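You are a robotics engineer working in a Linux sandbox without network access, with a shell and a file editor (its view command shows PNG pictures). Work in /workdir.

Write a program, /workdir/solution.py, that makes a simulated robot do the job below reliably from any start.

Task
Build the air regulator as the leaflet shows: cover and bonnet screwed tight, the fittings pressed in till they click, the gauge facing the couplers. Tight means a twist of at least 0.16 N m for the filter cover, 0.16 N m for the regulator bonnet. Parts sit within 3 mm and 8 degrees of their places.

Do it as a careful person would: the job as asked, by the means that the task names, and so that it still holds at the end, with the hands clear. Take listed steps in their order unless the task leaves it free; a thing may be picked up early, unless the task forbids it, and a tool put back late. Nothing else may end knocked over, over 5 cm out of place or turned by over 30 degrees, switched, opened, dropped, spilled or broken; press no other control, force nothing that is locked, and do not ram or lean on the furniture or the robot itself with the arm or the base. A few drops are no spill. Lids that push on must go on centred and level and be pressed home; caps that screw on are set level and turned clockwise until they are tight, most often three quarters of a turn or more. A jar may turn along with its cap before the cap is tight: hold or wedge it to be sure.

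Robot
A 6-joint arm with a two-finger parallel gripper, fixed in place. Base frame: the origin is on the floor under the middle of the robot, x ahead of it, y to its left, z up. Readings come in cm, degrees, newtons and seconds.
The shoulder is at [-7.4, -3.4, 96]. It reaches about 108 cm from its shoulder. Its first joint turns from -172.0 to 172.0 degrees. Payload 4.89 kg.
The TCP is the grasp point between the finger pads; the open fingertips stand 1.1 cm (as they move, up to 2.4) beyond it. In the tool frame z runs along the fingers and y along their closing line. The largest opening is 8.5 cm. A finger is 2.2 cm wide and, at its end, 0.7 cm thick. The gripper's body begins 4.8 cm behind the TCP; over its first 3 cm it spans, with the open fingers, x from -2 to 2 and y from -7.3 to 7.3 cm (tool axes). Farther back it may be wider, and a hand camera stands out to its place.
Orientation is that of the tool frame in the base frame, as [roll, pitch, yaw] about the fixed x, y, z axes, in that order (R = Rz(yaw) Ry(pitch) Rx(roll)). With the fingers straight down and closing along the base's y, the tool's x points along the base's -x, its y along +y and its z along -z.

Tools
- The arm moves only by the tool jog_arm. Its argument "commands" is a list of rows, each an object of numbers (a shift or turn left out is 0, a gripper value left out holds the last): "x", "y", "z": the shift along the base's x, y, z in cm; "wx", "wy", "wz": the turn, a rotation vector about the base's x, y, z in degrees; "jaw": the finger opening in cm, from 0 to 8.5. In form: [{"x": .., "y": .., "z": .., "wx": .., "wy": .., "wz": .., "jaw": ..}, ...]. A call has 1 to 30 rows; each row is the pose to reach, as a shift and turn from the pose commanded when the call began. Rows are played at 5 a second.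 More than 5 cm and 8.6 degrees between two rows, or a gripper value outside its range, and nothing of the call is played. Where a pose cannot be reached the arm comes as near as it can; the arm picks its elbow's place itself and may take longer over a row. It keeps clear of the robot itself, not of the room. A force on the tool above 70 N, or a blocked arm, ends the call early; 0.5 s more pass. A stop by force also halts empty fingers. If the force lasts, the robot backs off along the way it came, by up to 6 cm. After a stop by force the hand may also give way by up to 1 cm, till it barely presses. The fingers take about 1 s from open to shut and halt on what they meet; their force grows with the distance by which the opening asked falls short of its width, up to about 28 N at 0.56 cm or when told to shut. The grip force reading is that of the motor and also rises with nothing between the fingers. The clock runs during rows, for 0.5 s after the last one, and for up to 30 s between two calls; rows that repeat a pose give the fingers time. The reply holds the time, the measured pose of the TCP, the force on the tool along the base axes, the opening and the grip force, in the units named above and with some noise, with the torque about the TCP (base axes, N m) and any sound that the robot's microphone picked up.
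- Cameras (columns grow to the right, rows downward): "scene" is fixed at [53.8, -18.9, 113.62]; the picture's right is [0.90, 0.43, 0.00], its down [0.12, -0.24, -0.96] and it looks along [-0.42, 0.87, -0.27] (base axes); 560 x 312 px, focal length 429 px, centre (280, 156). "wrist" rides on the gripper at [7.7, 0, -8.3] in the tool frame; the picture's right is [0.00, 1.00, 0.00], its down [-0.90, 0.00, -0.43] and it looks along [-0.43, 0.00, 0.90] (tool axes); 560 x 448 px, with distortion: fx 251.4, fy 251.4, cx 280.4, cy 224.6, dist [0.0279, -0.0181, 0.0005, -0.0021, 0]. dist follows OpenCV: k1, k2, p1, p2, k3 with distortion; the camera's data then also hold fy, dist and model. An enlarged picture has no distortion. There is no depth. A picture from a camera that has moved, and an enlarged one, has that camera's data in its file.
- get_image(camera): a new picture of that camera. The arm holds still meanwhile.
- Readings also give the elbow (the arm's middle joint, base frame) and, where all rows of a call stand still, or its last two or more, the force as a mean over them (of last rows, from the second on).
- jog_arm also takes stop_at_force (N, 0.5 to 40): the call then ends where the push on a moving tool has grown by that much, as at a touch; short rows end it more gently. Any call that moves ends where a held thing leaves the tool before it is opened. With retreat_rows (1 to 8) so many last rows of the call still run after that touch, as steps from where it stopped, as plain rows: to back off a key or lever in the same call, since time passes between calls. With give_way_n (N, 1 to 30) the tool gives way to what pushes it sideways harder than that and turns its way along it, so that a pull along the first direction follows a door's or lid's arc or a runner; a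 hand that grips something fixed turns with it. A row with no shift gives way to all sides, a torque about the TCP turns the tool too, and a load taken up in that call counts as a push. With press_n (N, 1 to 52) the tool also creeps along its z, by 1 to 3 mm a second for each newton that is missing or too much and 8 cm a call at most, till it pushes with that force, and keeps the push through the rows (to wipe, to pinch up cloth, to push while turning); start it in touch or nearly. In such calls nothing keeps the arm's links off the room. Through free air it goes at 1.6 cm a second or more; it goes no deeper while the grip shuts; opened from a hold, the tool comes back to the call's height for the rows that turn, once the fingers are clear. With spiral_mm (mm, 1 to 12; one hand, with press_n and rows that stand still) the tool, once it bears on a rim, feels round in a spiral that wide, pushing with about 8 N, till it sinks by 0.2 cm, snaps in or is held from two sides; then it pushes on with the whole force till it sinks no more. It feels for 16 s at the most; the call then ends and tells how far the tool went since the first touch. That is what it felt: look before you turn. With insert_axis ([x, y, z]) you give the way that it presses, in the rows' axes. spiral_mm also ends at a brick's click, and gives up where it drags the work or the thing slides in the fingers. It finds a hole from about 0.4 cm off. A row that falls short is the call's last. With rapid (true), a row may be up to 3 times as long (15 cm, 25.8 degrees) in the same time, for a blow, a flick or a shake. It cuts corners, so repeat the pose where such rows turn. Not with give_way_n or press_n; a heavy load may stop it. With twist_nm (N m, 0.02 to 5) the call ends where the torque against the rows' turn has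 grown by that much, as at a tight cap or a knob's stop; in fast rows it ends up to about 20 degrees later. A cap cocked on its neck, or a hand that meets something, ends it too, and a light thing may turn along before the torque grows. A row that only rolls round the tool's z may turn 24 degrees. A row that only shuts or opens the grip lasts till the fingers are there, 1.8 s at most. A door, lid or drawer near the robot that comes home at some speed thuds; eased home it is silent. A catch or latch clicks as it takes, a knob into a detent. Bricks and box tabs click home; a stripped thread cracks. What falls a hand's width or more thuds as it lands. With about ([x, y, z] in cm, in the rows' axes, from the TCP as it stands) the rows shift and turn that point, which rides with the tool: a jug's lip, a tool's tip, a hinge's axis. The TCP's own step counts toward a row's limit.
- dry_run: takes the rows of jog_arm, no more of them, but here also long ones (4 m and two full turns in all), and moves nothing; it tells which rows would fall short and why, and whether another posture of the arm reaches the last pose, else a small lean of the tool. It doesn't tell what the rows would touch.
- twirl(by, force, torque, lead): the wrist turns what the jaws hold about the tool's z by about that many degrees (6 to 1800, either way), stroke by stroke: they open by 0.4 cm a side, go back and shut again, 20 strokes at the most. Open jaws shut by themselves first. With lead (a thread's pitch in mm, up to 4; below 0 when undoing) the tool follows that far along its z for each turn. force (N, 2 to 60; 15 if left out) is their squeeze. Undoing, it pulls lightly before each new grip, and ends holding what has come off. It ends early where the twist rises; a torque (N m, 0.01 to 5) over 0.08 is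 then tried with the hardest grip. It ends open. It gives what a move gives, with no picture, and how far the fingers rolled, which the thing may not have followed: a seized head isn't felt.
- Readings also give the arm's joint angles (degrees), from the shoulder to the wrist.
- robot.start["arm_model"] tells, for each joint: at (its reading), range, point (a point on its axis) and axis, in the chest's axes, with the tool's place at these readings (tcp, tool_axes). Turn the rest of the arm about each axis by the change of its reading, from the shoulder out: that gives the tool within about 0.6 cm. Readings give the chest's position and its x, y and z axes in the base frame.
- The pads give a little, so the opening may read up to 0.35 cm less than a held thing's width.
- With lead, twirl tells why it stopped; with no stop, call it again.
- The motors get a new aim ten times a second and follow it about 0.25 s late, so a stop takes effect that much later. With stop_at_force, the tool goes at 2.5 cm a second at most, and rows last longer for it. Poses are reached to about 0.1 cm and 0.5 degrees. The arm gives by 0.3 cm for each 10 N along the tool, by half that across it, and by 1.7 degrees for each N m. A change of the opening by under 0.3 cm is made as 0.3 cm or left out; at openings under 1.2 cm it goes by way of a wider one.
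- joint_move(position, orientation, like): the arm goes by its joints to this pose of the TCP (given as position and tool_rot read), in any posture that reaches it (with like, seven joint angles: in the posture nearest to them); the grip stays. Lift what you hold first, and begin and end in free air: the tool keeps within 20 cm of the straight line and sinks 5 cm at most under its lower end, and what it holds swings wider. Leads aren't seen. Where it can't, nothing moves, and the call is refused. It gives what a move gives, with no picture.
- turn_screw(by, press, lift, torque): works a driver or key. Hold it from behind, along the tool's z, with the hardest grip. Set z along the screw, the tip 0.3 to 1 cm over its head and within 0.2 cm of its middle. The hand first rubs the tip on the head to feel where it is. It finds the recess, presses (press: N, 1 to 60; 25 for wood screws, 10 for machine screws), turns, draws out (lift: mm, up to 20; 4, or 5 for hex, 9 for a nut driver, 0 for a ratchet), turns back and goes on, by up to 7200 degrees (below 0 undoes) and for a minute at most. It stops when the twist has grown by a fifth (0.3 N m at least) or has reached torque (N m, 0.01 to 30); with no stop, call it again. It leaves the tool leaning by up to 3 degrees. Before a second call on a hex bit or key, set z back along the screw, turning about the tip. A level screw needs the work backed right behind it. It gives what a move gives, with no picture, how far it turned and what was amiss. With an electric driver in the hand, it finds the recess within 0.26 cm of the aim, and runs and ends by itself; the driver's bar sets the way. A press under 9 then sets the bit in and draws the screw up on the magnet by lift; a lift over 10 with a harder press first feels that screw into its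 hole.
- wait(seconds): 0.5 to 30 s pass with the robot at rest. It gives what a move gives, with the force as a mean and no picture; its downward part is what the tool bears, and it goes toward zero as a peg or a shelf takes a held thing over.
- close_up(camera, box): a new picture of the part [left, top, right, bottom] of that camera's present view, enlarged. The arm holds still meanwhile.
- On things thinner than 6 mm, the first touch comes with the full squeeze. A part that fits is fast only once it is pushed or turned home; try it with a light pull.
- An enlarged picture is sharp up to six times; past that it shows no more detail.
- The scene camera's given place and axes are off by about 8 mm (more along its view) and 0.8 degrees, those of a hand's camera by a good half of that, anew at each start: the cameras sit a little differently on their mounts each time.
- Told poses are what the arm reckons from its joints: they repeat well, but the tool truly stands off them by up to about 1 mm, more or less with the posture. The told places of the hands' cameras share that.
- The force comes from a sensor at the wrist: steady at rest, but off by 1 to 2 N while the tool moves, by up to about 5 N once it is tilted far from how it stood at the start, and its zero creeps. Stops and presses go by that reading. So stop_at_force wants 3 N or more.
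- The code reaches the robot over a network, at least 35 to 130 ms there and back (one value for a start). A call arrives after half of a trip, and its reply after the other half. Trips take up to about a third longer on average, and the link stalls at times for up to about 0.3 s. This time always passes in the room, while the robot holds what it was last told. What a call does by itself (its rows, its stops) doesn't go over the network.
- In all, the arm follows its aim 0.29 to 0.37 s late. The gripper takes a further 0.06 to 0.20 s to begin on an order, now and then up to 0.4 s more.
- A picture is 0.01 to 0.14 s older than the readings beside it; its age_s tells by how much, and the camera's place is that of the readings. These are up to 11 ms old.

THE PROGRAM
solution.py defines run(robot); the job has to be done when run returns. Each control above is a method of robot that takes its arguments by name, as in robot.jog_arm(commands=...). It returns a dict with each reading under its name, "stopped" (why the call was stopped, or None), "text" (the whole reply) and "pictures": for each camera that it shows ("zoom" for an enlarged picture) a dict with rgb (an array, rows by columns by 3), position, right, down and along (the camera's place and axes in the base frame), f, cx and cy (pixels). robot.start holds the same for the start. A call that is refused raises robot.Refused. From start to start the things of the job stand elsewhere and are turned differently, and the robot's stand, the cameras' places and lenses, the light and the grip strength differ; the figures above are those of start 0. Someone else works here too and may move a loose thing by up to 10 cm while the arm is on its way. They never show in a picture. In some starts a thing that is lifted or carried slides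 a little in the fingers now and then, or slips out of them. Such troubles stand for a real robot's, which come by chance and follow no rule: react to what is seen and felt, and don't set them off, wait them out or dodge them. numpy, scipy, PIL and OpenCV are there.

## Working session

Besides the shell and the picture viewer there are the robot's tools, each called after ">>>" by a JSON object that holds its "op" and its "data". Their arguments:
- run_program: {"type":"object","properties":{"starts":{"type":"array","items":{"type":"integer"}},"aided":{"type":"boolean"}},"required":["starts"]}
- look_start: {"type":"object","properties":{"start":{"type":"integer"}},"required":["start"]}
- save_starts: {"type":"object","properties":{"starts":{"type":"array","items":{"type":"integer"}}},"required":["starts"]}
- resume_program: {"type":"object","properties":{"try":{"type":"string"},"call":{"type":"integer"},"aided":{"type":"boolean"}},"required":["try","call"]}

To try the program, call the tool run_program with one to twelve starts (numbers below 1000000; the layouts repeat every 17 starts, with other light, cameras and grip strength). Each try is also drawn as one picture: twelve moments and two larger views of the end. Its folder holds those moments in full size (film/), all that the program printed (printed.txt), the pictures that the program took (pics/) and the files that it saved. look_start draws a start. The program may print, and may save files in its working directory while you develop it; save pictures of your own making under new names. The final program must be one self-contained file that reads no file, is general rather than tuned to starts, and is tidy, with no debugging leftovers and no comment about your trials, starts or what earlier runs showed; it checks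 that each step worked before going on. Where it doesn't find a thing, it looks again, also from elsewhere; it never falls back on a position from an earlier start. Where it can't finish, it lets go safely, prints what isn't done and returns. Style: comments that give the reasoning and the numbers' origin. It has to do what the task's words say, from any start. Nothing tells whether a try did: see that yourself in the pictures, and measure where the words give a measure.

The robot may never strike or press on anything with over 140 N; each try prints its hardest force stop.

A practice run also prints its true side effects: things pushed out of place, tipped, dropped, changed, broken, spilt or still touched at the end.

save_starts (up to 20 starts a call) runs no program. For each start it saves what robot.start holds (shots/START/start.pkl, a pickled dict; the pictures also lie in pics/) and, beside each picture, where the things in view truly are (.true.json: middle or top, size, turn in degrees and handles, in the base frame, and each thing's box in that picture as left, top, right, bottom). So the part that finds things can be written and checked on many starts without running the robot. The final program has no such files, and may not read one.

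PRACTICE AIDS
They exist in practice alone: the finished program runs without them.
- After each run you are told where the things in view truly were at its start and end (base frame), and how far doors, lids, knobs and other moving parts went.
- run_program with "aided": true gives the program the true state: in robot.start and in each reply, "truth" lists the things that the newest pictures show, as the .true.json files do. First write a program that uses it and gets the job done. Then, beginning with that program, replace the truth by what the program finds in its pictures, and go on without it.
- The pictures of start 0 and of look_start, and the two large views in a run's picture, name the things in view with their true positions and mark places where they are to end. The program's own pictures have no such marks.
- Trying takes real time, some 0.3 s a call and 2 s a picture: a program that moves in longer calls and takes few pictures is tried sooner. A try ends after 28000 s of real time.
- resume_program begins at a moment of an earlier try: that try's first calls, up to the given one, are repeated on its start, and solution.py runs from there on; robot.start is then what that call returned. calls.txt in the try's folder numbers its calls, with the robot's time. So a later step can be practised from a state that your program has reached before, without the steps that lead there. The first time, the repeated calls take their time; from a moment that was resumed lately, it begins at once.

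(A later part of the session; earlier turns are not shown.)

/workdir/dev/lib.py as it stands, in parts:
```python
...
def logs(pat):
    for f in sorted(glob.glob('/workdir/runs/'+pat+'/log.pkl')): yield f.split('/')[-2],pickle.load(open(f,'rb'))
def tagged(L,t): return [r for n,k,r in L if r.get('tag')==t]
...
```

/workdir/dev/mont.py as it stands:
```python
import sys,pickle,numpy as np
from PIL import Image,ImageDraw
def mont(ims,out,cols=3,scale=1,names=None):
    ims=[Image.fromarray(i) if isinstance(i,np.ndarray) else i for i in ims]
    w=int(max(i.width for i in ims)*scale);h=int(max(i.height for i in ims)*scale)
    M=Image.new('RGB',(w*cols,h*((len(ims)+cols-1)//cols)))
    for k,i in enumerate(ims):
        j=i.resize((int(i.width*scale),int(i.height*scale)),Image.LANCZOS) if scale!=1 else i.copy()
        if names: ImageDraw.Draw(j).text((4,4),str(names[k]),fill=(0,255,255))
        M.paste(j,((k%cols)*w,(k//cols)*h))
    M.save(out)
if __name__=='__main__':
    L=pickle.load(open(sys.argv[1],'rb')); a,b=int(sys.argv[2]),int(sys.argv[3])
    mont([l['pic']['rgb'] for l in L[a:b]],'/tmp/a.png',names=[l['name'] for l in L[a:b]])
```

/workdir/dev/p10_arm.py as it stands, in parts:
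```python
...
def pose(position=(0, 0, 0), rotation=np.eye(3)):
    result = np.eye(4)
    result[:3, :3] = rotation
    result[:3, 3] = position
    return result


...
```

```bash
cd /workdir; cat dev/p20*
```

```text
# ----------------------------------------------------------------------------
# Shapes. The sizes were measured on enlarged pictures of the parts. Each part
# has its z along its axis, with z = 0 at the end that goes onto the block.
# ----------------------------------------------------------------------------

MATERIALS = ("wood", "brass", "black", "steel", "white", "green", "sky", "red", "yellow", "blue", "stand")


class Lathe:
    """A turned piece: its outline as (radius, height, material up to the next point)."""

    CELL = 0.02

    def __init__(self, outline, place=np.eye(4), square=False):
        self.place, self.back, self.square = place, inverse(place), square
        self.outline = np.array([point[:2] for point in outline], float)
        self.materials = [MATERIALS.index(point[2]) for point in outline[:-1]]
        # A map of the section, shaved by 0.04 cm so that the surface does not hide itself.
        cells = np.round(self.outline / self.CELL).astype(np.int32) + (0, 5)
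        width, height = cells.max(0) + 6
        both = np.zeros((height, 2 * width), np.uint8)
        for side in (1, -1):
            cv2.fillPoly(both, [(cells * (side, 1) + (width, 0)).astype(np.int32)], 1)
        self.section = cv2.erode(both, np.ones((7, 7), np.uint8))[:, width:].astype(bool)

    def contains(self, points):
        local = carry(self.back, points)
        x, y = np.abs(local[..., 0]), np.abs(local[..., 1])
        radius = np.maximum(x, y) if self.square else np.hypot(x, y)
        rows = np.clip(local[..., 2] / self.CELL + 5.5, 0, self.section.shape[0] - 1)
        columns = np.minimum(radius / self.CELL + 0.5, self.section.shape[1] - 1)
        return self.section[rows.astype(int), columns.astype(int)]

    def hull(self):
        """Cylinders (place, half sizes) that cover the piece: its thick span, and its thin ends."""
        radii, heights = self.outline.T * np.array([[1.42 if self.square else 1], [1]])
        thick = heights[radii > 0.75 * radii.max()]
        spans = [(thick.min(), thick.max(), radii.max())]
        for end in (heights < thick.min(), heights > thick.max()):
            if end.any():
                spans.append((min(heights[end].min(), thick.max()), max(heights[end].max(), thick.min()),
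                              radii[end].max()))
        return [(self.place @ pose(UP * (low + high) / 2), (radius, (high - low) / 2)) for low, high, radius in spans]

    def ring(self, radius, height, spacing):
        """Points round the piece, with the outward direction at each."""
        count = 4 * max(2, round(radius * math.pi / 2 / spacing))
        angles = (np.arange(count) + 0.5) * 2 * math.pi / count
        out = np.column_stack([np.cos(angles), np.sin(angles), np.zeros(count)])
        if not self.square:
            return out * radius + height * UP, out
        out = out / np.abs(out).max(1, keepdims=True)
        return out * radius + height * UP, np.trunc(out * 1.0001)

    def skin(self, spacing):
        """Points over the surface, with their normals and materials."""
        points, normals, materials = [], [], []
        for a, b, material in zip(self.outline, self.outline[1:], self.materials):
            length = np.linalg.norm(b - a)
            count = int(length / spacing + 0.6)
            for k in (np.arange(count) + 0.5) / max(count, 1):
                ring, out = self.ring(*(a + (b - a) * k), spacing)
                points.append(ring)
                normals.append((out * (b - a)[1] - UP * (b - a)[0]) / length)
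                materials += [material] * len(ring)
        return (carry(self.place, np.vstack(points)), np.vstack(normals) @ self.place[:3, :3].T,
                np.array(materials))

    def edges(self, eye, spacing):
        """Points and directions of the rims, and of the flanks as seen from `eye`."""
        eye = carry(self.back, eye)
        points, directions = [], []
        for radius, height in self.outline:
            if radius > 0:
                ring, out = self.ring(radius, height, 1.5 * spacing)
                points.append(ring)
                directions.append(np.cross(UP, out))
        for (r0, h0), (r1, h1) in zip(self.outline, self.outline[1:]):
            count = int((h1 - h0) / spacing * 1.5 + 0.5)
            if count < 1:
                continue
            if self.square:
                sides = [np.array([x, y, 0.0]) for x in (1, -1) for y in (1, -1)]
            else:
                cosine = (r0 + (r1 - r0) / (h1 - h0) * (eye[2] - h0)) / max(math.hypot(*eye[:2]), 1e-6)
                half = math.degrees(math.acos(cosine)) if abs(cosine) < 1 else None
                sides = [] if half is None else [heading(azimuth(eye) + s * half) for s in (1, -1)]
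            for side in sides:
                a, b = side * r0 + h0 * UP, side * r1 + h1 * UP
                points.append(a + (b - a) * (np.arange(count)[:, None] + 0.5) / count)
                directions.append(np.tile(unit(b - a), (count, 1)))
        return carry(self.place, np.vstack(points)), np.vstack(directions) @ self.place[:3, :3].T


class Part:
    """One of the parts to be fitted.

    `port` is where it goes and `seat` the height of its lower end over the block's top once
    it is home. `rest` is the height of the axis, at z = 0, and its slope when it lies.
    """

    def __init__(self, name, kind, pieces, port, seat, holds, rest):
        self.name, self.kind, self.pieces, self.port, self.seat = name, kind, pieces, port, seat
        self.holds, self.rest = holds, rest
        skins = [piece.skin(0.28) for piece in pieces]
        self.points, self.normals, self.materials = (np.concatenate(column) for column in zip(*skins))
        self.length = round(max(carry(p.place, p.ring(*r, 0.1)[0])[:, 2].max()
                                for p in pieces for r in p.outline), 1)
        self.radius = max(piece.outline[:, 0].max() for piece in pieces)
        self.middle = UP * self.length / 2
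        self.hull = [cylinder for piece in pieces for cylinder in piece.hull()]

    def hidden(self, points, eye):
        steps = np.linspace(0.25, 2.6, 26)[:, None] ** 2
        rays = points[:, None] + unit(eye - points)[:, None] * steps
        return np.any([piece.contains(rays).any(1) for piece in self.pieces], 0)

    def edges(self, eye, spacing):
        points, directions = (np.vstack(c) for c in zip(*(p.edges(eye, spacing) for p in self.pieces)))
        seen = ~self.hidden(points, eye)
        return points[seen], directions[seen]


class Hold:
    """Where the pads may take a part: on both sides of the line from `a` to `b`, `width` apart.

    `across` is their closing line; on a round part any line square to the axis will do.
    """

    def __init__(self, a, b, width, across=None):
        self.line = np.linspace(np.array(a, float), np.array(b, float), 25)
        self.length, self.width, self.across = math.dist(a, b), width, across


def round_hold(low, high, width):
    return [Hold(UP * low, UP * high, width)]


class Marks:
    """Level circles (x, y, z, radius) on something that is otherwise not modelled."""

    def __init__(self, circles):
        self.circles = np.array(circles, float)
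        self.middle = np.zeros(3)

    def edges(self, eye, spacing):
        angles = np.arange(48) * math.pi / 24
        out = np.column_stack([np.cos(angles), np.sin(angles), np.zeros(48)])
        points = self.circles[:, None, :3] + self.circles[:, None, 3:] * out
        return points.reshape(-1, 3), np.tile(np.cross(UP, out), (len(self.circles), 1))


PAD_HALF, PAD_LENGTH = 1.1, 3.75


def fingertip(gap):
    """How far the fingertips stand beyond the TCP; they swing on links 5.5 cm long."""
    return math.sqrt(5.5 ** 2 - (gap / 2 - 0.68) ** 2) - 3.1


class PadFaces:
    """The grey sides of the finger pads, in the tool frame, where black borders on them."""

    def __init__(self, gap):
        tip, points, directions = fingertip(gap), [], []
        for side in (1, -1):
            inner, outer = side * (gap / 2 + 0.14), side * (gap / 2 + 0.655)
            corners = np.array([(PAD_HALF, y, tip - back) for y, back in
                                ((inner, 0.2), (inner, PAD_LENGTH), (outer, PAD_LENGTH), (outer, 1.5))])
            for a, b in zip(corners, corners[1:]):
                points.append(np.linspace(a, b, 18)[2:-2])
                directions.append(np.tile(side * unit(b - a), (14, 1)))
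        self.points, self.directions = np.vstack(points), np.vstack(directions)
        self.middle = self.points.mean(0)

    def edges(self, eye, spacing):
        return self.points, self.directions


# The block's frame lies in the middle of its top; x runs to the right and y to the back,
# as the leaflet shows it.
BLOCK_HALF, BLOCK_HEIGHT, NECK_HEIGHT = (10.2, 5.0), 2.8, 1.0
PORTS = {"in": (-8.2, -3.1), "red": (-4.1, -3.1), "yellow": (0.0, -3.1), "blue": (4.1, -3.1),
         "safe": (8.2, -3.1), "filter": (-6.75, 2.08), "valve": (0.23, 2.08), "gauge": (7.21, 2.08)}
RINGS = ("red", "yellow", "blue")
RING_RADII = (1.4, 0.73)
BLOCK_MARKS = Marks([(*PORTS[port], 0, radius) for port in RINGS for radius in RING_RADII])

# A wooden stand's frame lies in the middle of its top, with x along its three holes.
STAND_HALF, STAND_HEIGHT, STAND_HOLES = (8.0, 2.5), 2.2, (-5.3, 0.0, 5.3)

# All fittings end in the same brass stem with an O-ring.
STEM_LENGTH = 1.4
STEM = [(0, 0, "brass"), (0.35, 0, "brass"), (0.5, 0.18, "brass"), (0.5, 0.5, "black"),
        (0.5, 0.7, "brass"), (0.5, STEM_LENGTH, "brass")]


def coupler(colour):
    outline = STEM + [(0.95, 1.4, "brass"), (0.95, 2.6, colour), (1.1, 2.62, colour), (1.1, 4.78, colour),
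                      (0.92, 4.88, "brass"), (0.9, 5.2, "brass"), (0.55, 5.2, "brass"), (0.55, 4.4, "brass"),
                      (0, 4.4)]
    return Part(colour + " coupler", "fitting", [Lathe(outline)], colour, -STEM_LENGTH,
                round_hold(2.6, 4.8, 2.2), (1.1, 0))


FILTER = Part("filter element", "insert", [Lathe(
    [(0.75, 0, "white"), (1.1, 0, "white"), (1.2, 0.12, "white"), (1.2, 3.88, "white"), (1.1, 4, "white"),
     (0.75, 4, "white"), (0.75, 0)])], "filter", 0.0, round_hold(0.1, 3.9, 2.4), (1.2, 0))
COVER = Part("filter cover", "cap", [Lathe(
    [(1.78, 0, "sky"), (2.1, 0, "sky"), (2.1, 4.4, "sky"), (2.05, 4.85, "sky"), (1.6, 5.3, "sky"), (0, 5.3, "sky"),
     (0, 4.9, "sky"), (1.78, 4.9, "sky"), (1.78, 0)])], "filter", 0.0, round_hold(0, 4.5, 4.2), (2.1, 0))
PLUNGER = Part("valve plunger", "insert", [Lathe(
    [(0, 0, "brass"), (0.88, 0, "brass"), (1, 0.15, "brass"), (1, 0.55, "black"), (1, 0.8, "brass"),
     (1, 2.55, "brass"), (0.6, 2.6, "brass"), (0.6, 4.75, "brass"), (0.4, 5, "brass"), (0, 5)])],
    "valve", -1.0, round_hold(0.2, 2.55, 2.0) + round_hold(2.6, 4.75, 1.2), (1.0, 0))
SPRING = Part("coil spring", "insert", [Lathe(
    [(0.67, 0.08, "green"), (0.97, 0.08, "green"), (0.97, 2.92, "green"), (0.67, 2.92, "green"), (0.67, 0.08)])],
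    "valve", 1.6, round_hold(0, 3, 2.0), (1.0, 0))
BONNET = Part("regulator bonnet", "cap", [Lathe(
    [(1.55, 0, "black"), (1.9, 0, "black"), (1.9, 4.5, "black"), (1.85, 5, "black"), (1.4, 5.25, "black"),
     (1.4, 6.25, "black"), (1.2, 6.4, "black"), (0, 6.4, "black"), (0, 4.9, "black"), (1.55, 4.9, "black"),
     (1.55, 0)])], "valve", 0.0, round_hold(0, 4.7, 3.8), (1.9, 0))
# The gauge's dial looks along its x.
GAUGE = Part("pressure gauge", "fitting", [
    Lathe(STEM + [(0, STEM_LENGTH)]),
    Lathe([(0, 1.4, "brass"), (0.7, 1.4, "brass"), (0.7, 2.75, "brass"), (0, 2.75)], square=True),
    Lathe([(0, 0, "black"), (1.97, 0, "black"), (2.1, 0.13, "black"), (2.1, 2.2, "black"), (1.85, 2.2, "white"),
           (0, 2.2)], pose((-1.1, 0, 4.8), frame((1, 0, 0), UP)))],
    "gauge", -STEM_LENGTH, 
    [Hold((-1.1, 0, 4.8), (1.1, 0, 4.8), 4.2, (0, 1, 0)), Hold(UP * 3.4, UP * 6.8, 2.2, (1, 0, 0))], (1.1, 0))
SAFETY = Part("safety valve", "fitting", [Lathe(
    STEM + [(0.95, 1.4, "brass"), (0.95, 2.4, "brass"), (0.8, 2.45, "brass"), (0.8, 2.9, "black"),
            (0.8, 3.2, "brass"), (0.8, 4.8, "brass"), (0.6, 5, "brass"), (0.25, 5, "steel"), (0.25, 5.4, "steel"),
            (0.5, 5.42, "steel"), (0.5, 5.7, "steel"), (0.4, 5.8, "steel"), (0, 5.8)])],
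    "safe", -STEM_LENGTH, round_hold(2.6, 4.8, 1.6), (1.1, -3.6))
NIPPLE = Part("hose nipple", "fitting", [Lathe(
    STEM[:-1] + [(0.5, 1.4, "steel"), (0.95, 1.4, "steel"), (0.95, 2.8, "steel"), (0.5, 2.92, "steel"),
                 (0.65, 3, "steel"), (0.5, 3.65, "steel"), (0.65, 3.72, "steel"), (0.5, 4.35, "steel"),
                 (0.62, 4.42, "steel"), (0.48, 5, "steel"), (0.3, 5, "steel"), (0.3, 4.4, "steel"), (0, 4.4)])],
    "in", -STEM_LENGTH, round_hold(1.4, 2.85, 1.9), (0.95, 0))

# The leaflet's order, steps 2 to 9.
PARTS = [FILTER, COVER, PLUNGER, SPRING, BONNET, GAUGE, SAFETY, NIPPLE,
         coupler("blue"), coupler("yellow"), coupler("red")]
```

```bash
cd /workdir; cat dev/p30*
```

```text
# ----------------------------------------------------------------------------
# Seeing
# ----------------------------------------------------------------------------

# Each material's tones less those of the table's wood (brightness, red over green, green over
# blue, as logarithms), and their spreads, measured on pictures of the parts.
COLOURS = {
    "wood": ((-0.05, 0.0, 0.0), (0.45, 0.04, 0.04)),
    "brass": ((-0.3, 0.13, 0.62), (0.5, 0.11, 0.19)),
    "black": ((-1.15, -0.13, -0.22), (0.45, 0.05, 0.06)),
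    "steel": ((-0.1, -0.14, -0.2), (0.45, 0.05, 0.06)),
    "white": ((0.4, -0.14, -0.17), (0.35, 0.06, 0.07)),
    "green": ((-0.5, -0.68, 0.25), (0.5, 0.2, 0.15)),
    "sky": ((-0.3, -0.68, -0.62), (0.45, 0.11, 0.08)),
    "red": ((-0.4, 1.0, -0.1), (0.45, 0.22, 0.15)),
    "yellow": ((0.1, -0.03, 0.92), (0.3, 0.1, 0.22)),
    "blue": ((-0.25, -0.55, -0.87), (0.4, 0.12, 0.12)),
    "stand": ((-0.05, 0.16, 0.25), (0.3, 0.05, 0.055)),
}


class Picture:
    """An enlarged (and so undistorted) picture with its camera's corrected place."""

    def __init__(self, shot, correction=np.eye(4)):
        self.told = pose(shot["position"], np.column_stack([shot["right"], shot["down"], shot["along"]]))
        self.f, self.centre = shot["f"], np.array([shot["cx"], shot["cy"]]) - 0.5
        self.size = np.array(shot["rgb"].shape[1::-1])
        self.correct(correction)
        # Brightness and two colour ratios, as logarithms: light and exposure only shift these.
        red, green, blue = cv2.split(np.log(cv2.GaussianBlur(shot["rgb"].astype(np.float32), (0, 0), 0.8) + 10))
        self.tones = np.dstack([(red + green + blue) / 3, red - green, green - blue])

    def correct(self, correction):
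        self.camera = self.told @ correction
        self.eye = self.camera[:3, 3]

    def sort_colours(self, wood=None):
        """Rate each pixel's likeness to each material, from 0 to 1. Returns the wood's two
        colour ratios; where they are not given, they are the picture's commonest."""
        tones = self.tones.reshape(-1, 3)[::7]
        if wood is None:
            counts, *bins = np.histogram2d(tones[:, 1], tones[:, 2], 80, [(-0.2, 0.6)] * 2)
            peak = np.unravel_index(cv2.GaussianBlur(counts, (0, 0), 1.5).argmax(), counts.shape)
            wood = np.array([bins[0][peak[0]], bins[1][peak[1]]])
        woody = np.linalg.norm(tones[:, 1:] - wood, axis=1) < 0.06
        reference = np.median(tones[woody], 0) if woody.mean() > 0.05 else np.r_[np.median(tones[:, 0]), wood]
        relative = self.tones - reference.astype(np.float32)
        misfits = np.array([((relative - np.float32(mean)) ** 2) @ np.float32(spread) ** -2
                            for mean, spread in (COLOURS[name] for name in MATERIALS)])
        self.likeness = np.exp((misfits.min(0) - misfits) / 4)
        return reference[1:]

    def like(self, name):
        return self.likeness[MATERIALS.index(name)]

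    def scale_at(self, point):
        """Pixels per cm."""
        return self.f / max((point - self.eye) @ self.camera[:3, 2], 1.0)

    def project(self, points):
        local = (points - self.eye) @ self.camera[:3, :3]
        return self.centre + self.f * local[..., :2] / np.maximum(local[..., 2:], 0.5)

    def at_height(self, pixels, z):
        flat = (np.asarray(pixels, float) - self.centre) / self.f
        rays = np.concatenate([flat, np.ones_like(flat[..., :1])], -1) @ self.camera[:3, :3].T
        return self.eye + rays * (z - self.eye[2]) / np.minimum(rays[..., 2:], -0.05)

    def shows(self, pixels, margin=2):
        return np.all((pixels >= margin) & (pixels <= self.size - 1 - margin), -1)


class Edges:
    """A shape's visible edges in a picture, with the contrast found across each of them."""

    STEP = 0.5  # pixels between samples

    def __init__(self, picture, shape, place, reach, hidden=None):
        points, directions = shape.edges(carry(inverse(place), picture.eye), 0.2)
        world = carry(place, points)
        pixels = picture.project(world)
        along = picture.project(carry(place, points + 0.01 * directions)) - pixels
        keep = picture.shows(pixels)
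        if hidden is not None:
            keep &= ~hidden(world, picture.eye)
        self.picture, self.points, self.pixels = picture, points[keep], pixels[keep]
        self.normals = unit(along[keep])[:, ::-1] * (1, -1)
        self.scale = picture.f / np.linalg.norm(carry(place, shape.middle) - picture.eye)  # pixels per cm
        self.half = math.ceil(max(reach * self.scale, 2.5) / self.STEP)
        self.contrast = self.measure(shape) if keep.any() else np.zeros((0, 2 * self.half + 1), np.float32)

    def measure(self, shape):
        offsets = np.arange(-self.half - 2, self.half + 3) * self.STEP
        spots = self.pixels[:, None] + self.normals[:, None] * offsets[:, None]
        # Average along the edge, so that grain and edges that cross it count for little.
        along = self.normals[:, None, ::-1] * (1, -1) * min(2.0, 0.07 * self.scale)
        tones = np.mean([cv2.remap(self.picture.tones, (spots + k * along).astype(np.float32), None,
                                   cv2.INTER_LINEAR, borderMode=cv2.BORDER_REPLICATE) for k in (-1, 0, 1)], 0)
        steps = (tones[:, 4:] - tones[:, :-4]).astype(np.float32)
        if isinstance(shape, PadFaces):  # only a step from dark to bright is theirs
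            return np.maximum(steps[..., 0], 0)
        return np.linalg.norm(steps * np.float32([1.0, 1.3, 1.3]), axis=-1)

    def ridges(self):
        """1 where a clear edge lies, less for a faint one, 0 between edges."""
        c = self.contrast
        peak = c >= cv2.dilate(c, np.ones((1, 5), np.uint8))
        return (peak * np.clip((c - 0.03) / 0.14, 0, 1)).astype(np.float32)

    def shift(self, place):
        """How far each edge point moves across its edge when the shape is put at `place`."""
        return np.sum((self.picture.project(carry(place, self.points)) - self.pixels) * self.normals, 1)

    def nearest(self):
        """The offset of the likeliest edge from each point, and its weight."""
        offsets = np.arange(-self.half, self.half + 1) * self.STEP
        odds = self.ridges() * np.exp(-(offsets / (self.half * self.STEP)) ** 2 * 1.5)
        best = odds[:, 1:-1].argmax(1) + 1
        rows = np.arange(len(best))
        left, top, right = (self.contrast[rows, best + k] for k in (-1, 0, 1))
        between = np.clip(0.5 * (right - left) / np.maximum(2 * top - left - right, 1e-6), -0.5, 0.5)
        return offsets[best] + between * self.STEP, self.ridges()[rows, best]


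def move_about(place, centre, freedoms, amounts):
    """`place` after shifts and turns (rows of `freedoms`: shift, then rotation vector)."""
    twist = amounts @ freedoms
    return shifted(turned(place, twist[3:], carry(place, centre)), twist[:3])


def fit(pictures, shape, place, freedoms, hidden=None):
    """Move a shape within `freedoms` till its edges lie on the pictures' edges.

    Each row of `freedoms` is the farthest shift or turn to try. Ever finer grids of moves are
    scored on the whole outline, which highlights and shadows cannot mimic; least squares on
    the nearest edges then finish. Returns the pose and the share of the outline that was found.
    """
    freedoms = np.array(freedoms, float)
    count = len(freedoms)
    ticks = {2: 15, 3: 11, 4: 9, 5: 7, 6: 5}[count]
    grid = np.stack(np.meshgrid(*[np.linspace(-1, 1, ticks)] * count), -1).reshape(-1, count)
    widest = max(np.linalg.norm(freedoms[:, :3], axis=1).max(),
                 np.radians(np.linalg.norm(freedoms[:, 3:], axis=1).max()) * 2.5)

    def slopes(edges):
        return np.column_stack([edges.shift(move_about(place, shape.middle, freedoms, 0.02 * k)) / 0.02
                                for k in np.eye(count)])

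    share = 1.0
    while share * widest > 0.08:
        scores = -0.02 * np.sum(grid ** 2, 1)
        sets = [Edges(picture, shape, place, 1.6 * share * widest, hidden) for picture in pictures]
        total = sum(len(edges.points) for edges in sets)
        if total < 12:
            return place, 0.0
        for edges in (e for e in sets if len(e.points)):
            blur = max(1.0, 1.2 * share * widest * edges.scale / (ticks - 1)) / Edges.STEP
            ridges = edges.ridges()
            soft = np.max([np.roll(ridges, k, 1) * math.exp(-0.5 * (k / blur) ** 2)
                           for k in range(-int(2 * blur), int(2 * blur) + 1)], 0)
            moves = (grid * share).astype(np.float32) @ slopes(edges).T.astype(np.float32) / Edges.STEP
            columns = np.clip(moves + edges.half + 0.5, 0, 2 * edges.half).astype(np.int32)
            scores = scores + soft[np.arange(len(soft)), columns].sum(1) / total
        place = move_about(place, shape.middle, freedoms, share * grid[scores.argmax()])
        share *= 0.42
    quality = 0.0
    for _ in range(3):
        sets = [e for e in (Edges(picture, shape, place, 0.07, hidden) for picture in pictures) if len(e.points)]
        if not sets:
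            return place, 0.0
        matrix = np.vstack([slopes(edges) for edges in sets])
        offsets, weights = (np.concatenate(column) for column in zip(*(edges.nearest() for edges in sets)))
        slack = np.concatenate([np.full(len(e.points), max(0.9, 0.035 * e.scale)) for e in sets])
        weights = weights / (1 + (offsets / slack) ** 4)
        quality = float(weights.mean())
        step = np.linalg.solve(matrix.T @ (matrix * weights[:, None]) + 4 * np.eye(count),
                               matrix.T @ (offsets * weights))
        place = move_about(place, shape.middle, freedoms, step)
    return place, quality


def slide(direction, distance):
    return [*(np.asarray(direction, float) * distance), 0, 0, 0]


def swing(axis, angle):
    return [0, 0, 0, *(np.asarray(axis, float) * angle)]


def on_level(distance, angle):
    return [slide((1, 0, 0), distance), slide((0, 1, 0), distance), swing(UP, angle)]


def calibrate(views, block, pads):
    """The wrist camera's error on its mount, and the block's pose.

    `views` are pictures of the block's rings from several sides, and `pads` pictures of the
    fingers, each with the tool's pose and the opening. The error is what makes them disagree.
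    """
    def unpack(x):
        return pose(x[:3], turn(x[3:6])), move_about(block, np.zeros(3), np.eye(6), np.r_[x[6:9], 0, 0, x[9]])

    def traced(picture, shape, place, freedoms):
        edges = Edges(picture, shape, fit([picture], shape, place, freedoms)[0], 0.06)
        if len(edges.points) < 50:
            return []
        offsets, weights = edges.nearest()
        edges.pixels = edges.pixels + edges.normals * offsets[:, None]
        return [(edges, weights / (1 + (offsets / 2) ** 4))] if weights.mean() > 0.6 else []

    def errors(x):
        correction, place = unpack(x)
        rows = [x[:6] / 0.5]  # the mount is told to be off by about 0.5 cm and 0.5 degrees
        # The rings share the arm's error of 0.1 cm; the pads do not.
        for edges, weights, where, error in [(*r, place, 0.1) for r in rings] + [(*f, 0.02) for f in faces]:
            edges.picture.correct(correction)
            rows.append(edges.shift(where) / edges.scale / error * weights)
        return np.concatenate(rows)

    x, faces = np.zeros(10), []
    for reach in (1.5, 0.3):
        correction, place = unpack(x)
        for picture in views + [pad[0] for pad in pads]:
            picture.correct(correction)
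        rings = [found for picture in views for found in
                 traced(picture, BLOCK_MARKS, place, on_level(reach, 2.5 * reach) + [slide(UP, reach)])]
        if len(rings) < 3:
            raise Trouble("too few views of the block")
        if x.any():
            faces = [(*found, tool) for picture, tool, gap in pads for found in
                     traced(picture, PadFaces(gap), tool, [slide(axis, 0.4) for axis in tool[:3, :3].T])]
        x = least_squares(errors, x, loss="soft_l1").x
    if np.sqrt(np.mean(errors(x)[6:] ** 2)) > 0.8:
        raise Trouble("the views of the block do not agree")
    return unpack(x)
```

```bash
cd /workdir; cat dev/p40* dev/p45* dev/p50* dev/p60*
```

```text
# ----------------------------------------------------------------------------
# Room for the hand. The hand is a set of balls (x, y, z, radius) in the tool
# frame, and the things on the table are boxes and cylinders.
# ----------------------------------------------------------------------------

def balls(xs, ys, zs, radius):
    return [(x, y, z, radius) for x in xs for y in ys for z in zs]


@functools.lru_cache(None)
def hand_balls(gap):
    """The hand as the scene camera shows it; the balls far from the tips include 0.4 cm to spare."""
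    tip, across = fingertip(gap), np.linspace(-PAD_HALF, PAD_HALF, 5)
    finger = balls(across, (0, 0.75), (tip,), 0)
    for back in np.linspace(0.6, 4.2, 7):  # the back of a finger slopes out to its knuckle
        finger += balls(across[::2], (0, 0.75), (tip - back,), 0)
        finger += balls((-0.85, 0, 0.85), (1.15 + 0.4 * back,), (tip - back,), 0)
    finger += balls((-0.7, 0.7), (0.8, 2.4), (tip - 4.9,), 0.9)
    side = np.array(finger) + (0, gap / 2, 0, 0)
    knuckle, elbow = np.array([gap / 2 + 1.9, tip - 5.6]), np.array([5.3 + 0.08 * gap, -8.2])
    links = [(x, *(knuckle + (elbow - knuckle) * k), 1.5) for x in (-0.8, 0.8) for k in (0, 0.33, 0.67, 1)]
    side = np.vstack([side, links])
    body = (balls((-1.1, 1.1), (-3, -1, 1, 3), (-5.8, -7.8), 1.3) + balls((0,), (0,), (-11, -14, -17, -20), 4.6)
            + balls((-4.2,), (-1.2, 1.2), (-9.2, -11.2), 1.9) + balls((0,), (0,), (-24.2,), 7.5)
            + balls((8.2,), (-0.7, 0.7), (-9.7,), 2.25) + balls((5.8,), (0,), (-11.5,), 2.0))
    return np.vstack([side, side * (1, -1, 1, 1), body])


class Solid:
    """A box, or with two half sizes (radius, height) a cylinder, round the origin of `place`."""

    def __init__(self, place, half):
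        self.back, self.half = inverse(place), np.array(half, float)
        self.centre, self.reach = place[:3, 3], np.linalg.norm(half)

    def distance(self, points):
        local = np.abs(carry(self.back, points))
        if len(self.half) == 2:
            local = np.stack([np.hypot(local[..., 0], local[..., 1]), local[..., 2]], -1)
        beyond = local - self.half
        return np.linalg.norm(np.maximum(beyond, 0), axis=-1) + np.minimum(beyond.max(-1), 0)

    def hides(self, points, eye):
        """Whether the solid lies between each point and the eye."""
        a, ray = carry(self.back, eye), (points - eye) @ self.back[:3, :3].T + 1e-9
        half = self.half[[0, 0, 1]] if len(self.half) == 2 else self.half
        ends = np.sort([(-half - a) / ray, (half - a) / ray], 0)
        enter, leave = ends[0].max(1), ends[1].min(1)
        if len(self.half) == 2:
            flat = np.sum(ray[:, :2] ** 2, 1)
            middle = -(ray[:, :2] @ a[:2]) / flat
            spread = np.sqrt(np.maximum(middle ** 2 - (a[:2] @ a[:2] - half[0] ** 2) / flat, 0))
            enter, leave = np.maximum(enter, middle - spread), np.minimum(leave, middle + spread)
        return (enter < leave) & (enter < 1) & (leave > 0)


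def fingers(tool, gap):
    """The pads and the fingers behind them, a little enlarged, as things that hide others."""
    tip = fingertip(gap)
    return [Solid(tool @ pose((0, side * (gap / 2 + out), tip - back)), half) for side in (1, -1)
            for out, back, half in ((0.33, 1.85, (1.17, 0.4, 1.95)), (1.0, 2.4, (0.8, 0.5, 1.9)),
                                    (1.7, 5.2, (1.5, 1.6, 1.4)))]


def behind(solids):
    """A test for the points that these solids hide from an eye."""
    def hidden(points, eye):
        result = np.zeros(len(points), bool)
        for solid in solids:
            result |= solid.hides(points, eye)
        return result
    return hidden


def solids_of(part, place):
    return [Solid(place @ centre, half) for centre, half in part.hull]


def slab(top, half, height):
    return Solid(top @ pose(-UP * height / 2), (*half, height / 2))


class Scene:
    """What stands where on the table."""

    def __init__(self, block):
        self.block = block
        self.table = block[2, 3] - BLOCK_HEIGHT
        self.stands = []
        self.others = []  # the leaflet, and whatever else is in the way
        self.places = {}  # the pose of each part whose place is known

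    def port(self, name, height=0.0):
        """The pose of an upright part over a port, with its x to the front."""
        return self.block @ pose((*PORTS[name], height), turn(-90 * UP))

    def solids(self, without=None):
        result = [slab(self.block, BLOCK_HALF, BLOCK_HEIGHT)] + self.others
        result += [Solid(self.port(neck), (1.7, NECK_HEIGHT)) for neck in ("filter", "valve")]
        result += [slab(stand, STAND_HALF, STAND_HEIGHT) for stand in self.stands]
        for part, place in self.places.items():
            if part is not without:
                result += solids_of(part, place)
        return result

    def room(self, tools, shape, solids, enough=1.0):
        """The least gap between the balls `shape` and the solids, for each tool pose."""
        tools = np.asarray(tools)
        points = shape[:, :3] @ tools[:, :3, :3].transpose(0, 2, 1) + tools[:, None, :3, 3]
        gaps = np.full(points.shape[:2], enough)
        radii = np.broadcast_to(shape[:, 3], gaps.shape)
        for solid in solids:
            near = np.sum((points - solid.centre) ** 2, -1) < (solid.reach + radii + enough) ** 2
            if near.any():
                gaps[near] = np.minimum(gaps[near], solid.distance(points[near]) - radii[near])
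        # The table's height is known best, so the hand may come nearer to it.
        return np.minimum(gaps, 3 * (points[..., 2] - radii - self.table)).min(1)

# ----------------------------------------------------------------------------
# Finding things in pictures
# ----------------------------------------------------------------------------

def peaks(picture, name, point, radius, floor):
    """The pixels where a patch of that radius is most like the material, best first."""
    size = radius * picture.scale_at(point)
    shrink = max(1, int(size / 2))
    smooth = cv2.GaussianBlur(picture.like(name)[::shrink, ::shrink], (0, 0), size / shrink)
    window = np.ones((2 * int(2 * size / shrink) + 1,) * 2, np.uint8)
    rows, columns = np.nonzero((smooth >= cv2.dilate(smooth, window)) & (smooth > floor))
    return (np.column_stack([columns, rows]) * shrink)[np.argsort(-smooth[rows, columns])]


def find_block(picture, top):
    """The block's pose from its red, yellow and blue rings, or None. `top` is its likely height."""
    middle = picture.at_height(picture.centre, top)
    red, yellow, blue = (picture.at_height(peaks(picture, name, middle, 0.9, 0.3)[:20], top) for name in RINGS)
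    best, span = (0.45, None), PORTS["blue"][0] - PORTS["red"][0]
    for r, y, b in itertools.product(red, yellow, blue):
        if abs(math.dist(r, b) / span - 1) < 0.2 and math.dist((r + b) / 2, y) < 0.9:
            centre = picture.eye + ((r + y + b) / 3 - picture.eye) * span / math.dist(r, b)
            guess = pose(centre, turn(UP * azimuth(b - r))) @ pose((0, -PORTS["yellow"][1], 0))
            freedoms = on_level(0.5, 4) + [slide(unit(centre - picture.eye), 2.5)]
            place, quality = fit([picture], BLOCK_MARKS, guess, freedoms)
            best = max(best, (quality, place), key=lambda pair: pair[0])
    return best[1]

# ----------------------------------------------------------------------------
# Moving the hand and its camera over the table
# ----------------------------------------------------------------------------

class Hand(Arm):
    """The arm, with ways that keep clear of the scene, and the wrist camera."""

    CRUISE = 6.8  # over the table: higher than any loose part, should one have been moved
    AIM = 11.0  # the angle between the tool's z and the camera's line to what it looks at

    def __init__(self, robot):
        super().__init__(robot)
        self.lens = robot.start["pictures"]["wrist"]
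        axes = np.column_stack([self.lens[key] for key in ("right", "down", "along")])
        self.mount = inverse(self.tool) @ pose(self.lens["position"], axes)
        self.correction = np.eye(4)
        self.scene = None
        self.held = None  # the part in the fingers ...
        self.grip = None  # ... and its pose in the tool frame

    def shape(self):
        own = hand_balls(round(max(self.gap, self.jaw), 1))
        if self.held is None:
            return own
        points = carry(self.grip, self.held.points[::7])
        return np.vstack([own, np.column_stack([points, np.full(len(points), 0.1)])])

    def sweep(self, a, b):
        """Close poses from `a` to `b`. The TCP goes straight while the tool turns as the
        joints would turn it, which never winds the wrist into its stop."""
        qa, qb = self.kinematics.joints(a), self.kinematics.joints(b)
        if qa is None or qb is None:
            return None
        count = 1 + int(max(np.abs(qb - qa).sum() / 3, gap_between(a, b)[0]))
        poses = [pose(a[:3, 3] + (b - a)[:3, 3] * k, self.kinematics.chain(qa + (qb - qa) * k)[3][:3, :3])
                 for k in np.arange(1, count) / count] + [b]
        for t in poses:
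            q = self.kinematics.joints(t, spare=1)
            if q is None or np.abs(q - qa).max() > 20:
                return None
            qa = q
        return poses

    def route(self, goal):
        """The rows to `goal`: up, across as low as the scene lets, and down. None if there is no way."""
        start, shape = self.aim, self.shape()
        if self.scene is None:
            across = self.sweep(start, goal)
            return across and thinned(start, across)
        solids = self.scene.solids(self.held)
        needs = [self.scene.table + self.CRUISE - (carry(t, shape[:, :3])[:, 2] - shape[:, 3]).min()
                 for t in (start, goal)]
        for extra in (0, 2, 4, 7, 11, 16, 22):
            a, b = (shifted(t, UP * max(0, need + extra)) for t, need in zip((start, goal), needs))
            # A bend towards the robot goes round the leaflet.
            for bend in (0, 12) if extra else (0,):
                across = self.sweep(a, b)
                if across is None:
                    continue
                inward = unit((self.kinematics.base - goal[:3, 3]) * (1, 1, 0))
                across = [shifted(t, inward * bend * math.sin(math.pi * (k + 1) / len(across)))
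                          for k, t in enumerate(across)]
                if (self.scene.room(across, shape, solids, 1.5).min() > 1.2
                        and all(self.kinematics.joints(t, spare=1) is not None for t in across[::3])):
                    return thinned(start, line(start, a, 1) + across + line(b, goal, 1), (a, b))
        return None

    def travel(self, goal, jaw=None):
        rows = self.route(goal)
        if rows is None:
            raise Trouble("no free way")
        stopped = self.play(rows, jaw)
        if stopped:
            raise Trouble("stopped on the way: " + stopped)

    def view(self, point, distance, yaw, lean):
        """The tool pose from which the camera sees `point` in the middle of the field above the fingers."""
        rotation = frame(-UP, heading(yaw))
        rotation = turn(-rotation[:, 1] * lean) @ rotation
        ray = rotation @ turn((0, -self.AIM, 0)) @ UP
        return pose(point - distance * ray - rotation @ self.mount[:3, 3], rotation)

    def face(self, point, distance, yaws, leans=(0, 12, 24, 36, 46)):
        """Bring the camera over a point, as upright as the arm's reach and the scene allow."""
        for lean, yaw in itertools.product(leans, yaws):
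            goal = self.view(point, distance, yaw, lean)
            if self.kinematics.joints(goal) is not None and self.route(goal):
                return self.travel(goal, 8.5 if self.held is None else None)
        raise Trouble("no view of that place")

    def shoot(self, points=None):
        """An enlarged picture that just holds the points, or else of the field above the fingers."""
        size = np.array(self.lens["rgb"].shape[1::-1])
        if points is None:
            # The open fingertips come into view 35 degrees from the tool's z.
            points = carry(self.tool @ pose(self.mount[:3, 3]),
                           [turn((0, -angle, 0)) @ UP * 30 for angle in (2 * self.AIM - 34, 34)])
        local = carry(inverse(self.tool @ self.mount @ self.correction), points)
        pixels = self.lens["f"] * local[:, :2] / np.maximum(local[:, 2:], 1) + (self.lens["cx"], self.lens["cy"])
        low, high = np.clip(pixels.min(0), 0, size), np.clip(pixels.max(0), 0, size)
        span = size * max(1 / 6, ((high - low) / size).max())
        corner = np.clip((low + high - span) / 2, 0, size - span)
        reply = self.robot.close_up(camera="wrist", box=[int(v) for v in (*corner, *(corner + span))])
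        return Picture(reply["pictures"]["zoom"], self.correction)


def thinned(start, poses, corners=()):
    """As few of the poses as the limit on a row (5 cm, 8.6 degrees) allows."""
    rows = [start]
    for here, then in zip(poses, poses[1:]):
        distance, angle = gap_between(rows[-1], then)
        corner = any(np.allclose(here, t) for t in corners) and gap_between(rows[-1], here)[0] > 0.5
        if distance > 4.5 or angle > 8 or corner:
            rows.append(here)
    return rows[1:] + poses[-1:]

# ----------------------------------------------------------------------------
# Choosing grasps
# ----------------------------------------------------------------------------

PLAY = 0.55  # how far each finger stands off a part before it closes


class Grasp:
    """A way to take a part: the tool's pose, and how long a line the pads touch."""

    def __init__(self, tool, place, hold, lean, bite):
        self.tool, self.grip = tool, inverse(tool) @ place
        self.width, self.lean, self.bite = hold.width, lean, bite
        self.room = 0.0


def grasps(part, place, table, leans):
    """Grasps with a level closing line and the fingers leaning from the plumb line by `leans`."""
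    for hold in part.holds:
        contact = carry(place, hold.line)
        axis = unit(contact[-1] - contact[0])
        if hold.across is not None:
            sides = [sign * place[:3, :3] @ hold.across for sign in (1, -1)]
        elif abs(axis[2]) > 0.9:
            sides = [unit(np.cross(axis, heading(yaw))) for yaw in range(0, 360, 15)]
        else:
            sides = [sign * unit(np.cross(UP, axis)) for sign in (1, -1)]
        tip = fingertip(hold.width)
        for y, lean in itertools.product((y for y in sides if abs(y[2]) < 0.3), leans):
            z = turn(y * lean) @ unit(y * y[2] - UP)
            rotation = np.column_stack([np.cross(y, z), y, z])
            for point in contact[::3]:
                tool = pose(point - z * (tip - 1.1), rotation)
                lowest = carry(tool, [(x, 0, tip) for x in (-PAD_HALF, PAD_HALF)])[:, 2].min()
                tool = shifted(tool, UP * max(0, table + 0.2 - lowest))
                local = carry(inverse(tool), contact)
                touching = (np.abs(local[:, 0]) < PAD_HALF) & (local[:, 2] < tip) & (local[:, 2] > tip - PAD_LENGTH)
                bite = touching.mean() * hold.length
                if bite >= 1.1:
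                    yield Grasp(tool, place, hold, lean, bite)
```

```bash
cd /workdir; cat dev/x0.py dev/x2.py dev/lib.py dev/e6.py
```

```text
import pickle
LOG=[]
def lying(part,xy,yaw,floor=74):
    z=unit(heading(yaw)+UP*np.tan(np.radians(part.rest[1]))); R=frame(z,-UP)
    return pose(np.array([xy[0],xy[1],floor+part.rest[0]])-heading(yaw)*part.length/2,R)
class Spy:
    def __init__(s,r): s.r=r; s.start=r.start; s.T={t['name']:t for t in r.start['truth']}; s.stands={}; s.last=None
    def __getattr__(s,n):
        def f(**k):
            r=getattr(s.r,n)(**k); s.last=r
            for t in r.get('truth') or []:
                s.T[t['name']]=t
                if t['name']=='wooden stand': s.stands[round(t['centre'][0]/8),round(t['centre'][1]/8)]=t
            LOG.append((n,k,{a:b for a,b in r.items()})); return r
        return f
def around(c,r): return np.array(c)+r*np.vstack([np.eye(3),-np.eye(3)])
def run(robot):
    try: collect(Spy(robot))
    finally: pickle.dump(LOG,open('log.pkl','wb'))
def tag(H,name,**k): LOG[-1][2].update(tag=name,tool=H.tool,gap=H.gap,**k)
def collect(robot):
    H=Hand(robot); B=None
    for az in(58,20,40,90):
        H.face(heading(az)*64+UP*74,50,[az+180]); p=H.shoot(); tag(H,'over'); wood=p.sort_colours(); B=find_block(p,76.8)
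        if B is not None: break
    LOG[0][2].update(block=B,start=robot.start)
    S=H.scene=Scene(B); S.others=[Solid(B@pose((0,40,0)),(90,22,26))]
    front=azimuth(-B[:3,1]); r=carry(B,(0,-3.1,0)); P=[]; pads=[]
    for dy,lean,d in((85,0,24),(0,0,32),(-85,0,24),(0,35,22)):
        try: H.face(r,d,[front+dy,front+.7*dy],(lean,lean+10)); P.append(H.shoot(carry(B,[(-9,-6,0),(9,-6,0),(9,5,0),(-9,5,0)]))); tag(H,'cal')
        except Trouble as e: print(e)
    for gp in(3,7.5):
        H.play([H.aim]*3,jaw=gp); pads.append((H.shoot(carry(H.tool,[(1.1,s*(gp/2+1.4),z) for s in(1,-1) for z in(fingertip(gp)+.4,fingertip(gp)-4.3)])),H.tool,H.gap)); tag(H,'pad')
    H.correction,B2=calibrate(P,B,pads); print(az,(B2-B)[:3,3].round(2),B2[:3,3].round(2)); B=B2; S.block=B; S.table=B[2,3]-2.8
    LOG[0][2].update(block2=B,correction=H.correction)
    for x,y in((-14,-12),(-42,-12),(-42,13),(-14,13),(14,13),(42,13),(42,-12),(14,-12)):
        c=carry(B,(x,y,-2.8))
        try: H.face(c,42,[front,azimuth(c)+180]); H.shoot(); tag(H,'survey')
        except Trouble as e: print(e,x,y)
    T=robot.T; LOG[0][2]['T']=dict(T)
    if 'leaflet' in T:
        t=T['leaflet']; L=pose(np.array(t['centre']),turn(UP*t['yaw'])); S.others=[Solid(L@pose((0,0,0),turn((-27,0,0))),(22,4,17))]
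    else: return
    rng=np.random.default_rng(int(abs(robot.start['position'][0])*100))
    for n in [PARTS[i].name for i in sorted(rng.choice(11,4,replace=False))]+['block']:
        if n=='block':
            nm=rng.choice(['filter','valve','gauge']); c=S.port(nm)[:3,3]
            H.face(c,19,[front],(-8,0,10)); H.shoot(around(c,3)); tag(H,'port',port=nm); continue
        if n not in T: continue
        c=np.array(T[n]['centre']); up=T[n]['tilt']<10
        try:
            H.face(c,22 if up else 19.5,[azimuth(c)+180,azimuth(c)+230,azimuth(c)+130],(50,40,30) if up else (-10,0,12,24)); H.shoot(around(c,3.6)); tag(H,'close',part=n)
        except Trouble as e: print(e,n)
import pickle,glob,sys,time,json
for f in sorted(glob.glob('/workdir/dev/p[0-9][0-9]_*.py')): exec(compile(open(f).read(),f,'exec'))
from mont import mont
np.set_printoptions(precision=3,suppress=True,linewidth=200)
def runs():
    for f in sorted(glob.glob('/workdir/runs/00[78]_*/log.pkl')): yield f.split('/')[-2],pickle.load(open(f,'rb'))
def draw(rgb,pic,shape,place,col=(0,255,0),k=1,hidden=None):
    im=np.ascontiguousarray(rgb) if k==1 else cv2.resize(rgb,None,fx=k,fy=k,interpolation=cv2.INTER_CUBIC)
    pts,_=shape.edges(carry(inverse(place),pic.eye),0.12); w=carry(place,pts)
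    if hidden is not None: w=w[~hidden(w,pic.eye)]
    for p in pic.project(w):
        x,y=np.round((p+.5)*k-.5).astype(int)
        if 0<=x<im.shape[1] and 0<=y<im.shape[0]: im[y,x]=col
    return im
BY={p.name:p for p in PARTS}
def logs(pat):
    for f in sorted(glob.glob('/workdir/runs/'+pat+'/log.pkl')): yield f.split('/')[-2],pickle.load(open(f,'rb'))
def tagged(L,t): return [r for n,k,r in L if r.get('tag')==t]
def rgb(r): return r['pictures']['zoom']['rgb']
from lib import *
cal=pickle.load(open('cal11.pkl','rb')); ims={}
for s in(0,1,5,7):
    L=pickle.load(open(f'../runs/011_start{s}/log.pkl','rb')); C,B=cal[s]; last=None
    for n,k,r in L:
        if r.get('tag')=='hand':
            part=BY[r['part']]; p=Picture(r['pictures']['zoom'],C); T=r['tool']; R=T[:3,:3]; hid=behind(fingers(T,r['gap']))
            T2,q=fit([p],part,T@r['grip'],[slide(R[:,0],.4),slide(R[:,2],.4),swing(R[:,1],8)],hid)
            d=inverse(T)@T2; sh=carry(d,part.middle)-carry(r['grip'],part.middle)
            if last!=part: print('\n',s,part.name[:9],end=' '); last=part
            print('| %.2f %.2f %.1f q%.2f'%(sh[0],sh[2],turn_vector(d[:3,:3]@r['grip'][:3,:3].T)[1],q),end=' ')
            ims.setdefault((part.name,s),draw(r['pictures']['zoom']['rgb'].copy(),p,part,T2,hidden=hid))
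print()
K=sorted(ims); K=[k for k in K if k[1] in(1,7)]
mont([ims[k] for k in K],'/tmp/a.png',cols=4,scale=.8,names=K)
```

View /workdir/start0/pics/000_scene.png

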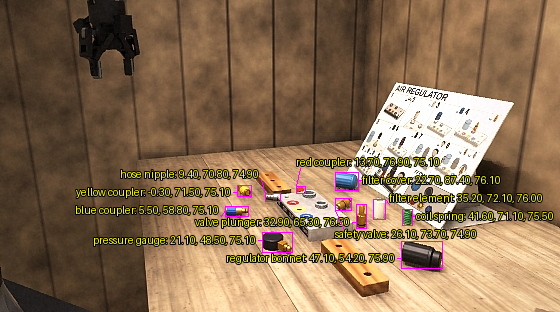

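```bash
cd /workdir/dev; cat mont.py; cat > e8.py <<'EOF'
from lib import *
def state_pose(part,t):
    c=np.array(t['centre'])
    if t['tilt']<10: return pose((c[0],c[1],74.0))
    return None
items=[]
for name,L in logs('01[34]_*'):
    I=L[0][2]
    if 'T' not in I: continue
    for r in tagged(L,'close'):
        print(name,r['part'],{k:v for k,v in I['T'][r['part']].items() if k in('centre','yaw','tilt','size')})
EOF
python e8.py | sort -k2
```

```text
import sys,pickle,numpy as np
from PIL import Image,ImageDraw
def mont(ims,out,cols=3,scale=1,names=None):
    ims=[Image.fromarray(i) if isinstance(i,np.ndarray) else i for i in ims]
    w=int(max(i.width for i in ims)*scale);h=int(max(i.height for i in ims)*scale)
    M=Image.new('RGB',(w*cols,h*((len(ims)+cols-1)//cols)))
    for k,i in enumerate(ims):
        j=i.resize((int(i.width*scale),int(i.height*scale)),Image.LANCZOS) if scale!=1 else i.copy()
        if names: ImageDraw.Draw(j).text((4,4),str(names[k]),fill=(0,255,255))
        M.paste(j,((k%cols)*w,(k//cols)*h))
    M.save(out)
if __name__=='__main__':
    L=pickle.load(open(sys.argv[1],'rb')); a,b=int(sys.argv[2]),int(sys.argv[3])
    mont([l['pic']['rgb'] for l in L[a:b]],'/tmp/a.png',names=[l['name'] for l in L[a:b]])
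014_start4 blue coupler {'centre': [48.5, 63.0, 75.1], 'size': [2.2, 2.2, 5.2], 'yaw': -72.0, 'tilt': 90}
013_start3 blue coupler {'centre': [49.6, 66.1, 75.1], 'size': [2.2, 2.2, 5.2], 'yaw': 88.0, 'tilt': 90}
014_start6 blue coupler {'centre': [66.8, 46.6, 75.1], 'size': [2.2, 2.2, 5.2], 'yaw': 106.0, 'tilt': 90}
014_start10 coil spring {'centre': [37.4, 72.5, 75.5], 'size': [2.0, 2.0, 3.0], 'yaw': 109.0, 'tilt': 0}
014_start6 coil spring {'centre': [39.3, 67.6, 75.5], 'size': [2.0, 2.0, 3.0], 'yaw': 95.0, 'tilt': 0}
014_start4 coil spring {'centre': [50.7, 37.0, 75.5], 'size': [2.0, 2.0, 3.0], 'yaw': -111.0, 'tilt': 0}
014_start15 coil spring {'centre': [72.3, 56.4, 75.5], 'size': [2.0, 2.0, 3.0], 'yaw': -2.0, 'tilt': 0}
014_start11 filter element {'centre': [3.5, 77.1, 76.0], 'size': [2.4, 2.4, 4.0], 'yaw': 85.0, 'tilt': 0}
014_start6 filter element {'centre': [35.5, 72.8, 76.0], 'size': [2.4, 2.4, 4.0], 'yaw': -152.0, 'tilt': 0}
014_start13 filter element {'centre': [40.1, 71.8, 76.0], 'size': [2.4, 2.4, 4.0], 'yaw': -152.0, 'tilt': 0}
014_start2 filter element {'centre': [64.9, 12.1, 76.0], 'size': [2.4, 2.4, 4.0], 'yaw': -52.0, 'tilt': 0}
013_start3 hose nipple {'centre': [10.7, 66.1, 74.9], 'size': [1.9, 1.9, 5.0], 'yaw': 21.0, 'tilt': 90}
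014_start16 hose nipple {'centre': [17.3, 96.7, 74.9], 'size': [1.9, 1.9, 5.0], 'yaw': -91.0, 'tilt': 90}
014_start11 hose nipple {'centre': [9.3, 91.8, 74.9], 'size': [1.9, 1.9, 5.0], 'yaw': 84.0, 'tilt': 90}
014_start11 pressure gauge {'centre': [17.1, 60.1, 75.1], 'size': [4.2, 2.2, 6.9], 'yaw': 65.0, 'tilt': 90}
014_start16 pressure gauge {'centre': [47.4, 36.3, 75.1], 'size': [4.2, 2.2, 6.9], 'yaw': -39.0, 'tilt': 90}
014_start13 pressure gauge {'centre': [66.5, 30.0, 75.1], 'size': [4.2, 2.2, 6.9], 'yaw': 40.0, 'tilt': 90}
014_start10 red coupler {'centre': [10.6, 49.9, 75.1], 'size': [2.2, 2.2, 5.2], 'yaw': -167.0, 'tilt': 90}
013_start3 red coupler {'centre': [20.3, 89.1, 75.1], 'size': [2.2, 2.2, 5.2], 'yaw': -117.0, 'tilt': 90}
014_start15 red coupler {'centre': [35.5, 87.5, 75.1], 'size': [2.2, 2.2, 5.2], 'yaw': 16.0, 'tilt': 90}
014_start2 red coupler {'centre': [55.1, 47.7, 75.1], 'size': [2.2, 2.2, 5.2], 'yaw': -72.0, 'tilt': 90}
014_start16 red coupler {'centre': [7.2, 71.7, 75.1], 'size': [2.2, 2.2, 5.2], 'yaw': 17.0, 'tilt': 90}
014_start4 regulator bonnet {'centre': [25.5, 34.7, 75.9], 'size': [3.8, 3.8, 6.4], 'yaw': -50.0, 'tilt': 90}
014_start10 regulator bonnet {'centre': [52.7, 47.0, 75.9], 'size': [3.8, 3.8, 6.4], 'yaw': -116.0, 'tilt': 90}
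014_start13 regulator bonnet {'centre': [59.1, 35.4, 75.9], 'size': [3.8, 3.8, 6.4], 'yaw': -19.0, 'tilt': 90}
014_start15 regulator bonnet {'centre': [71.9, 45.9, 75.9], 'size': [3.8, 3.8, 6.4], 'yaw': 137.0, 'tilt': 90}
014_start4 safety valve {'centre': [38.3, 69.9, 74.9], 'size': [1.9, 1.9, 5.8], 'yaw': 128.0, 'tilt': 94}
014_start2 safety valve {'centre': [46.9, -1.8, 74.9], 'size': [1.9, 1.9, 5.8], 'yaw': 44.0, 'tilt': 94}
014_start6 valve plunger {'centre': [25.6, 54.9, 76.5], 'size': [2.0, 2.0, 5.0], 'yaw': -56.0, 'tilt': 0}
013_start3 valve plunger {'centre': [36.6, 45.0, 76.5], 'size': [2.0, 2.0, 5.0], 'yaw': -98.0, 'tilt': 0}
014_start13 valve plunger {'centre': [39.6, 62.2, 76.5], 'size': [2.0, 2.0, 5.0], 'yaw': -32.0, 'tilt': 0}
014_start2 valve plunger {'centre': [63.1, -14.3, 76.5], 'size': [2.0, 2.0, 5.0], 'yaw': -80.0, 'tilt': 0}
014_start10 yellow coupler {'centre': [21.8, 47.5, 75.1], 'size': [2.2, 2.2, 5.2], 'yaw': -158.0, 'tilt': 90}
014_start16 yellow coupler {'centre': [27.7, 83.7, 75.1], 'size': [2.2, 2.2, 5.2], 'yaw': -17.0, 'tilt': 90}
014_start15 yellow coupler {'centre': [37.0, 51.2, 75.1], 'size': [2.2, 2.2, 5.2], 'yaw': 55.0, 'tilt': 90}
014_start11 yellow coupler {'centre': [39.4, 66.5, 75.1], 'size': [2.2, 2.2, 5.2], 'yaw': -28.0, 'tilt': 90}
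```

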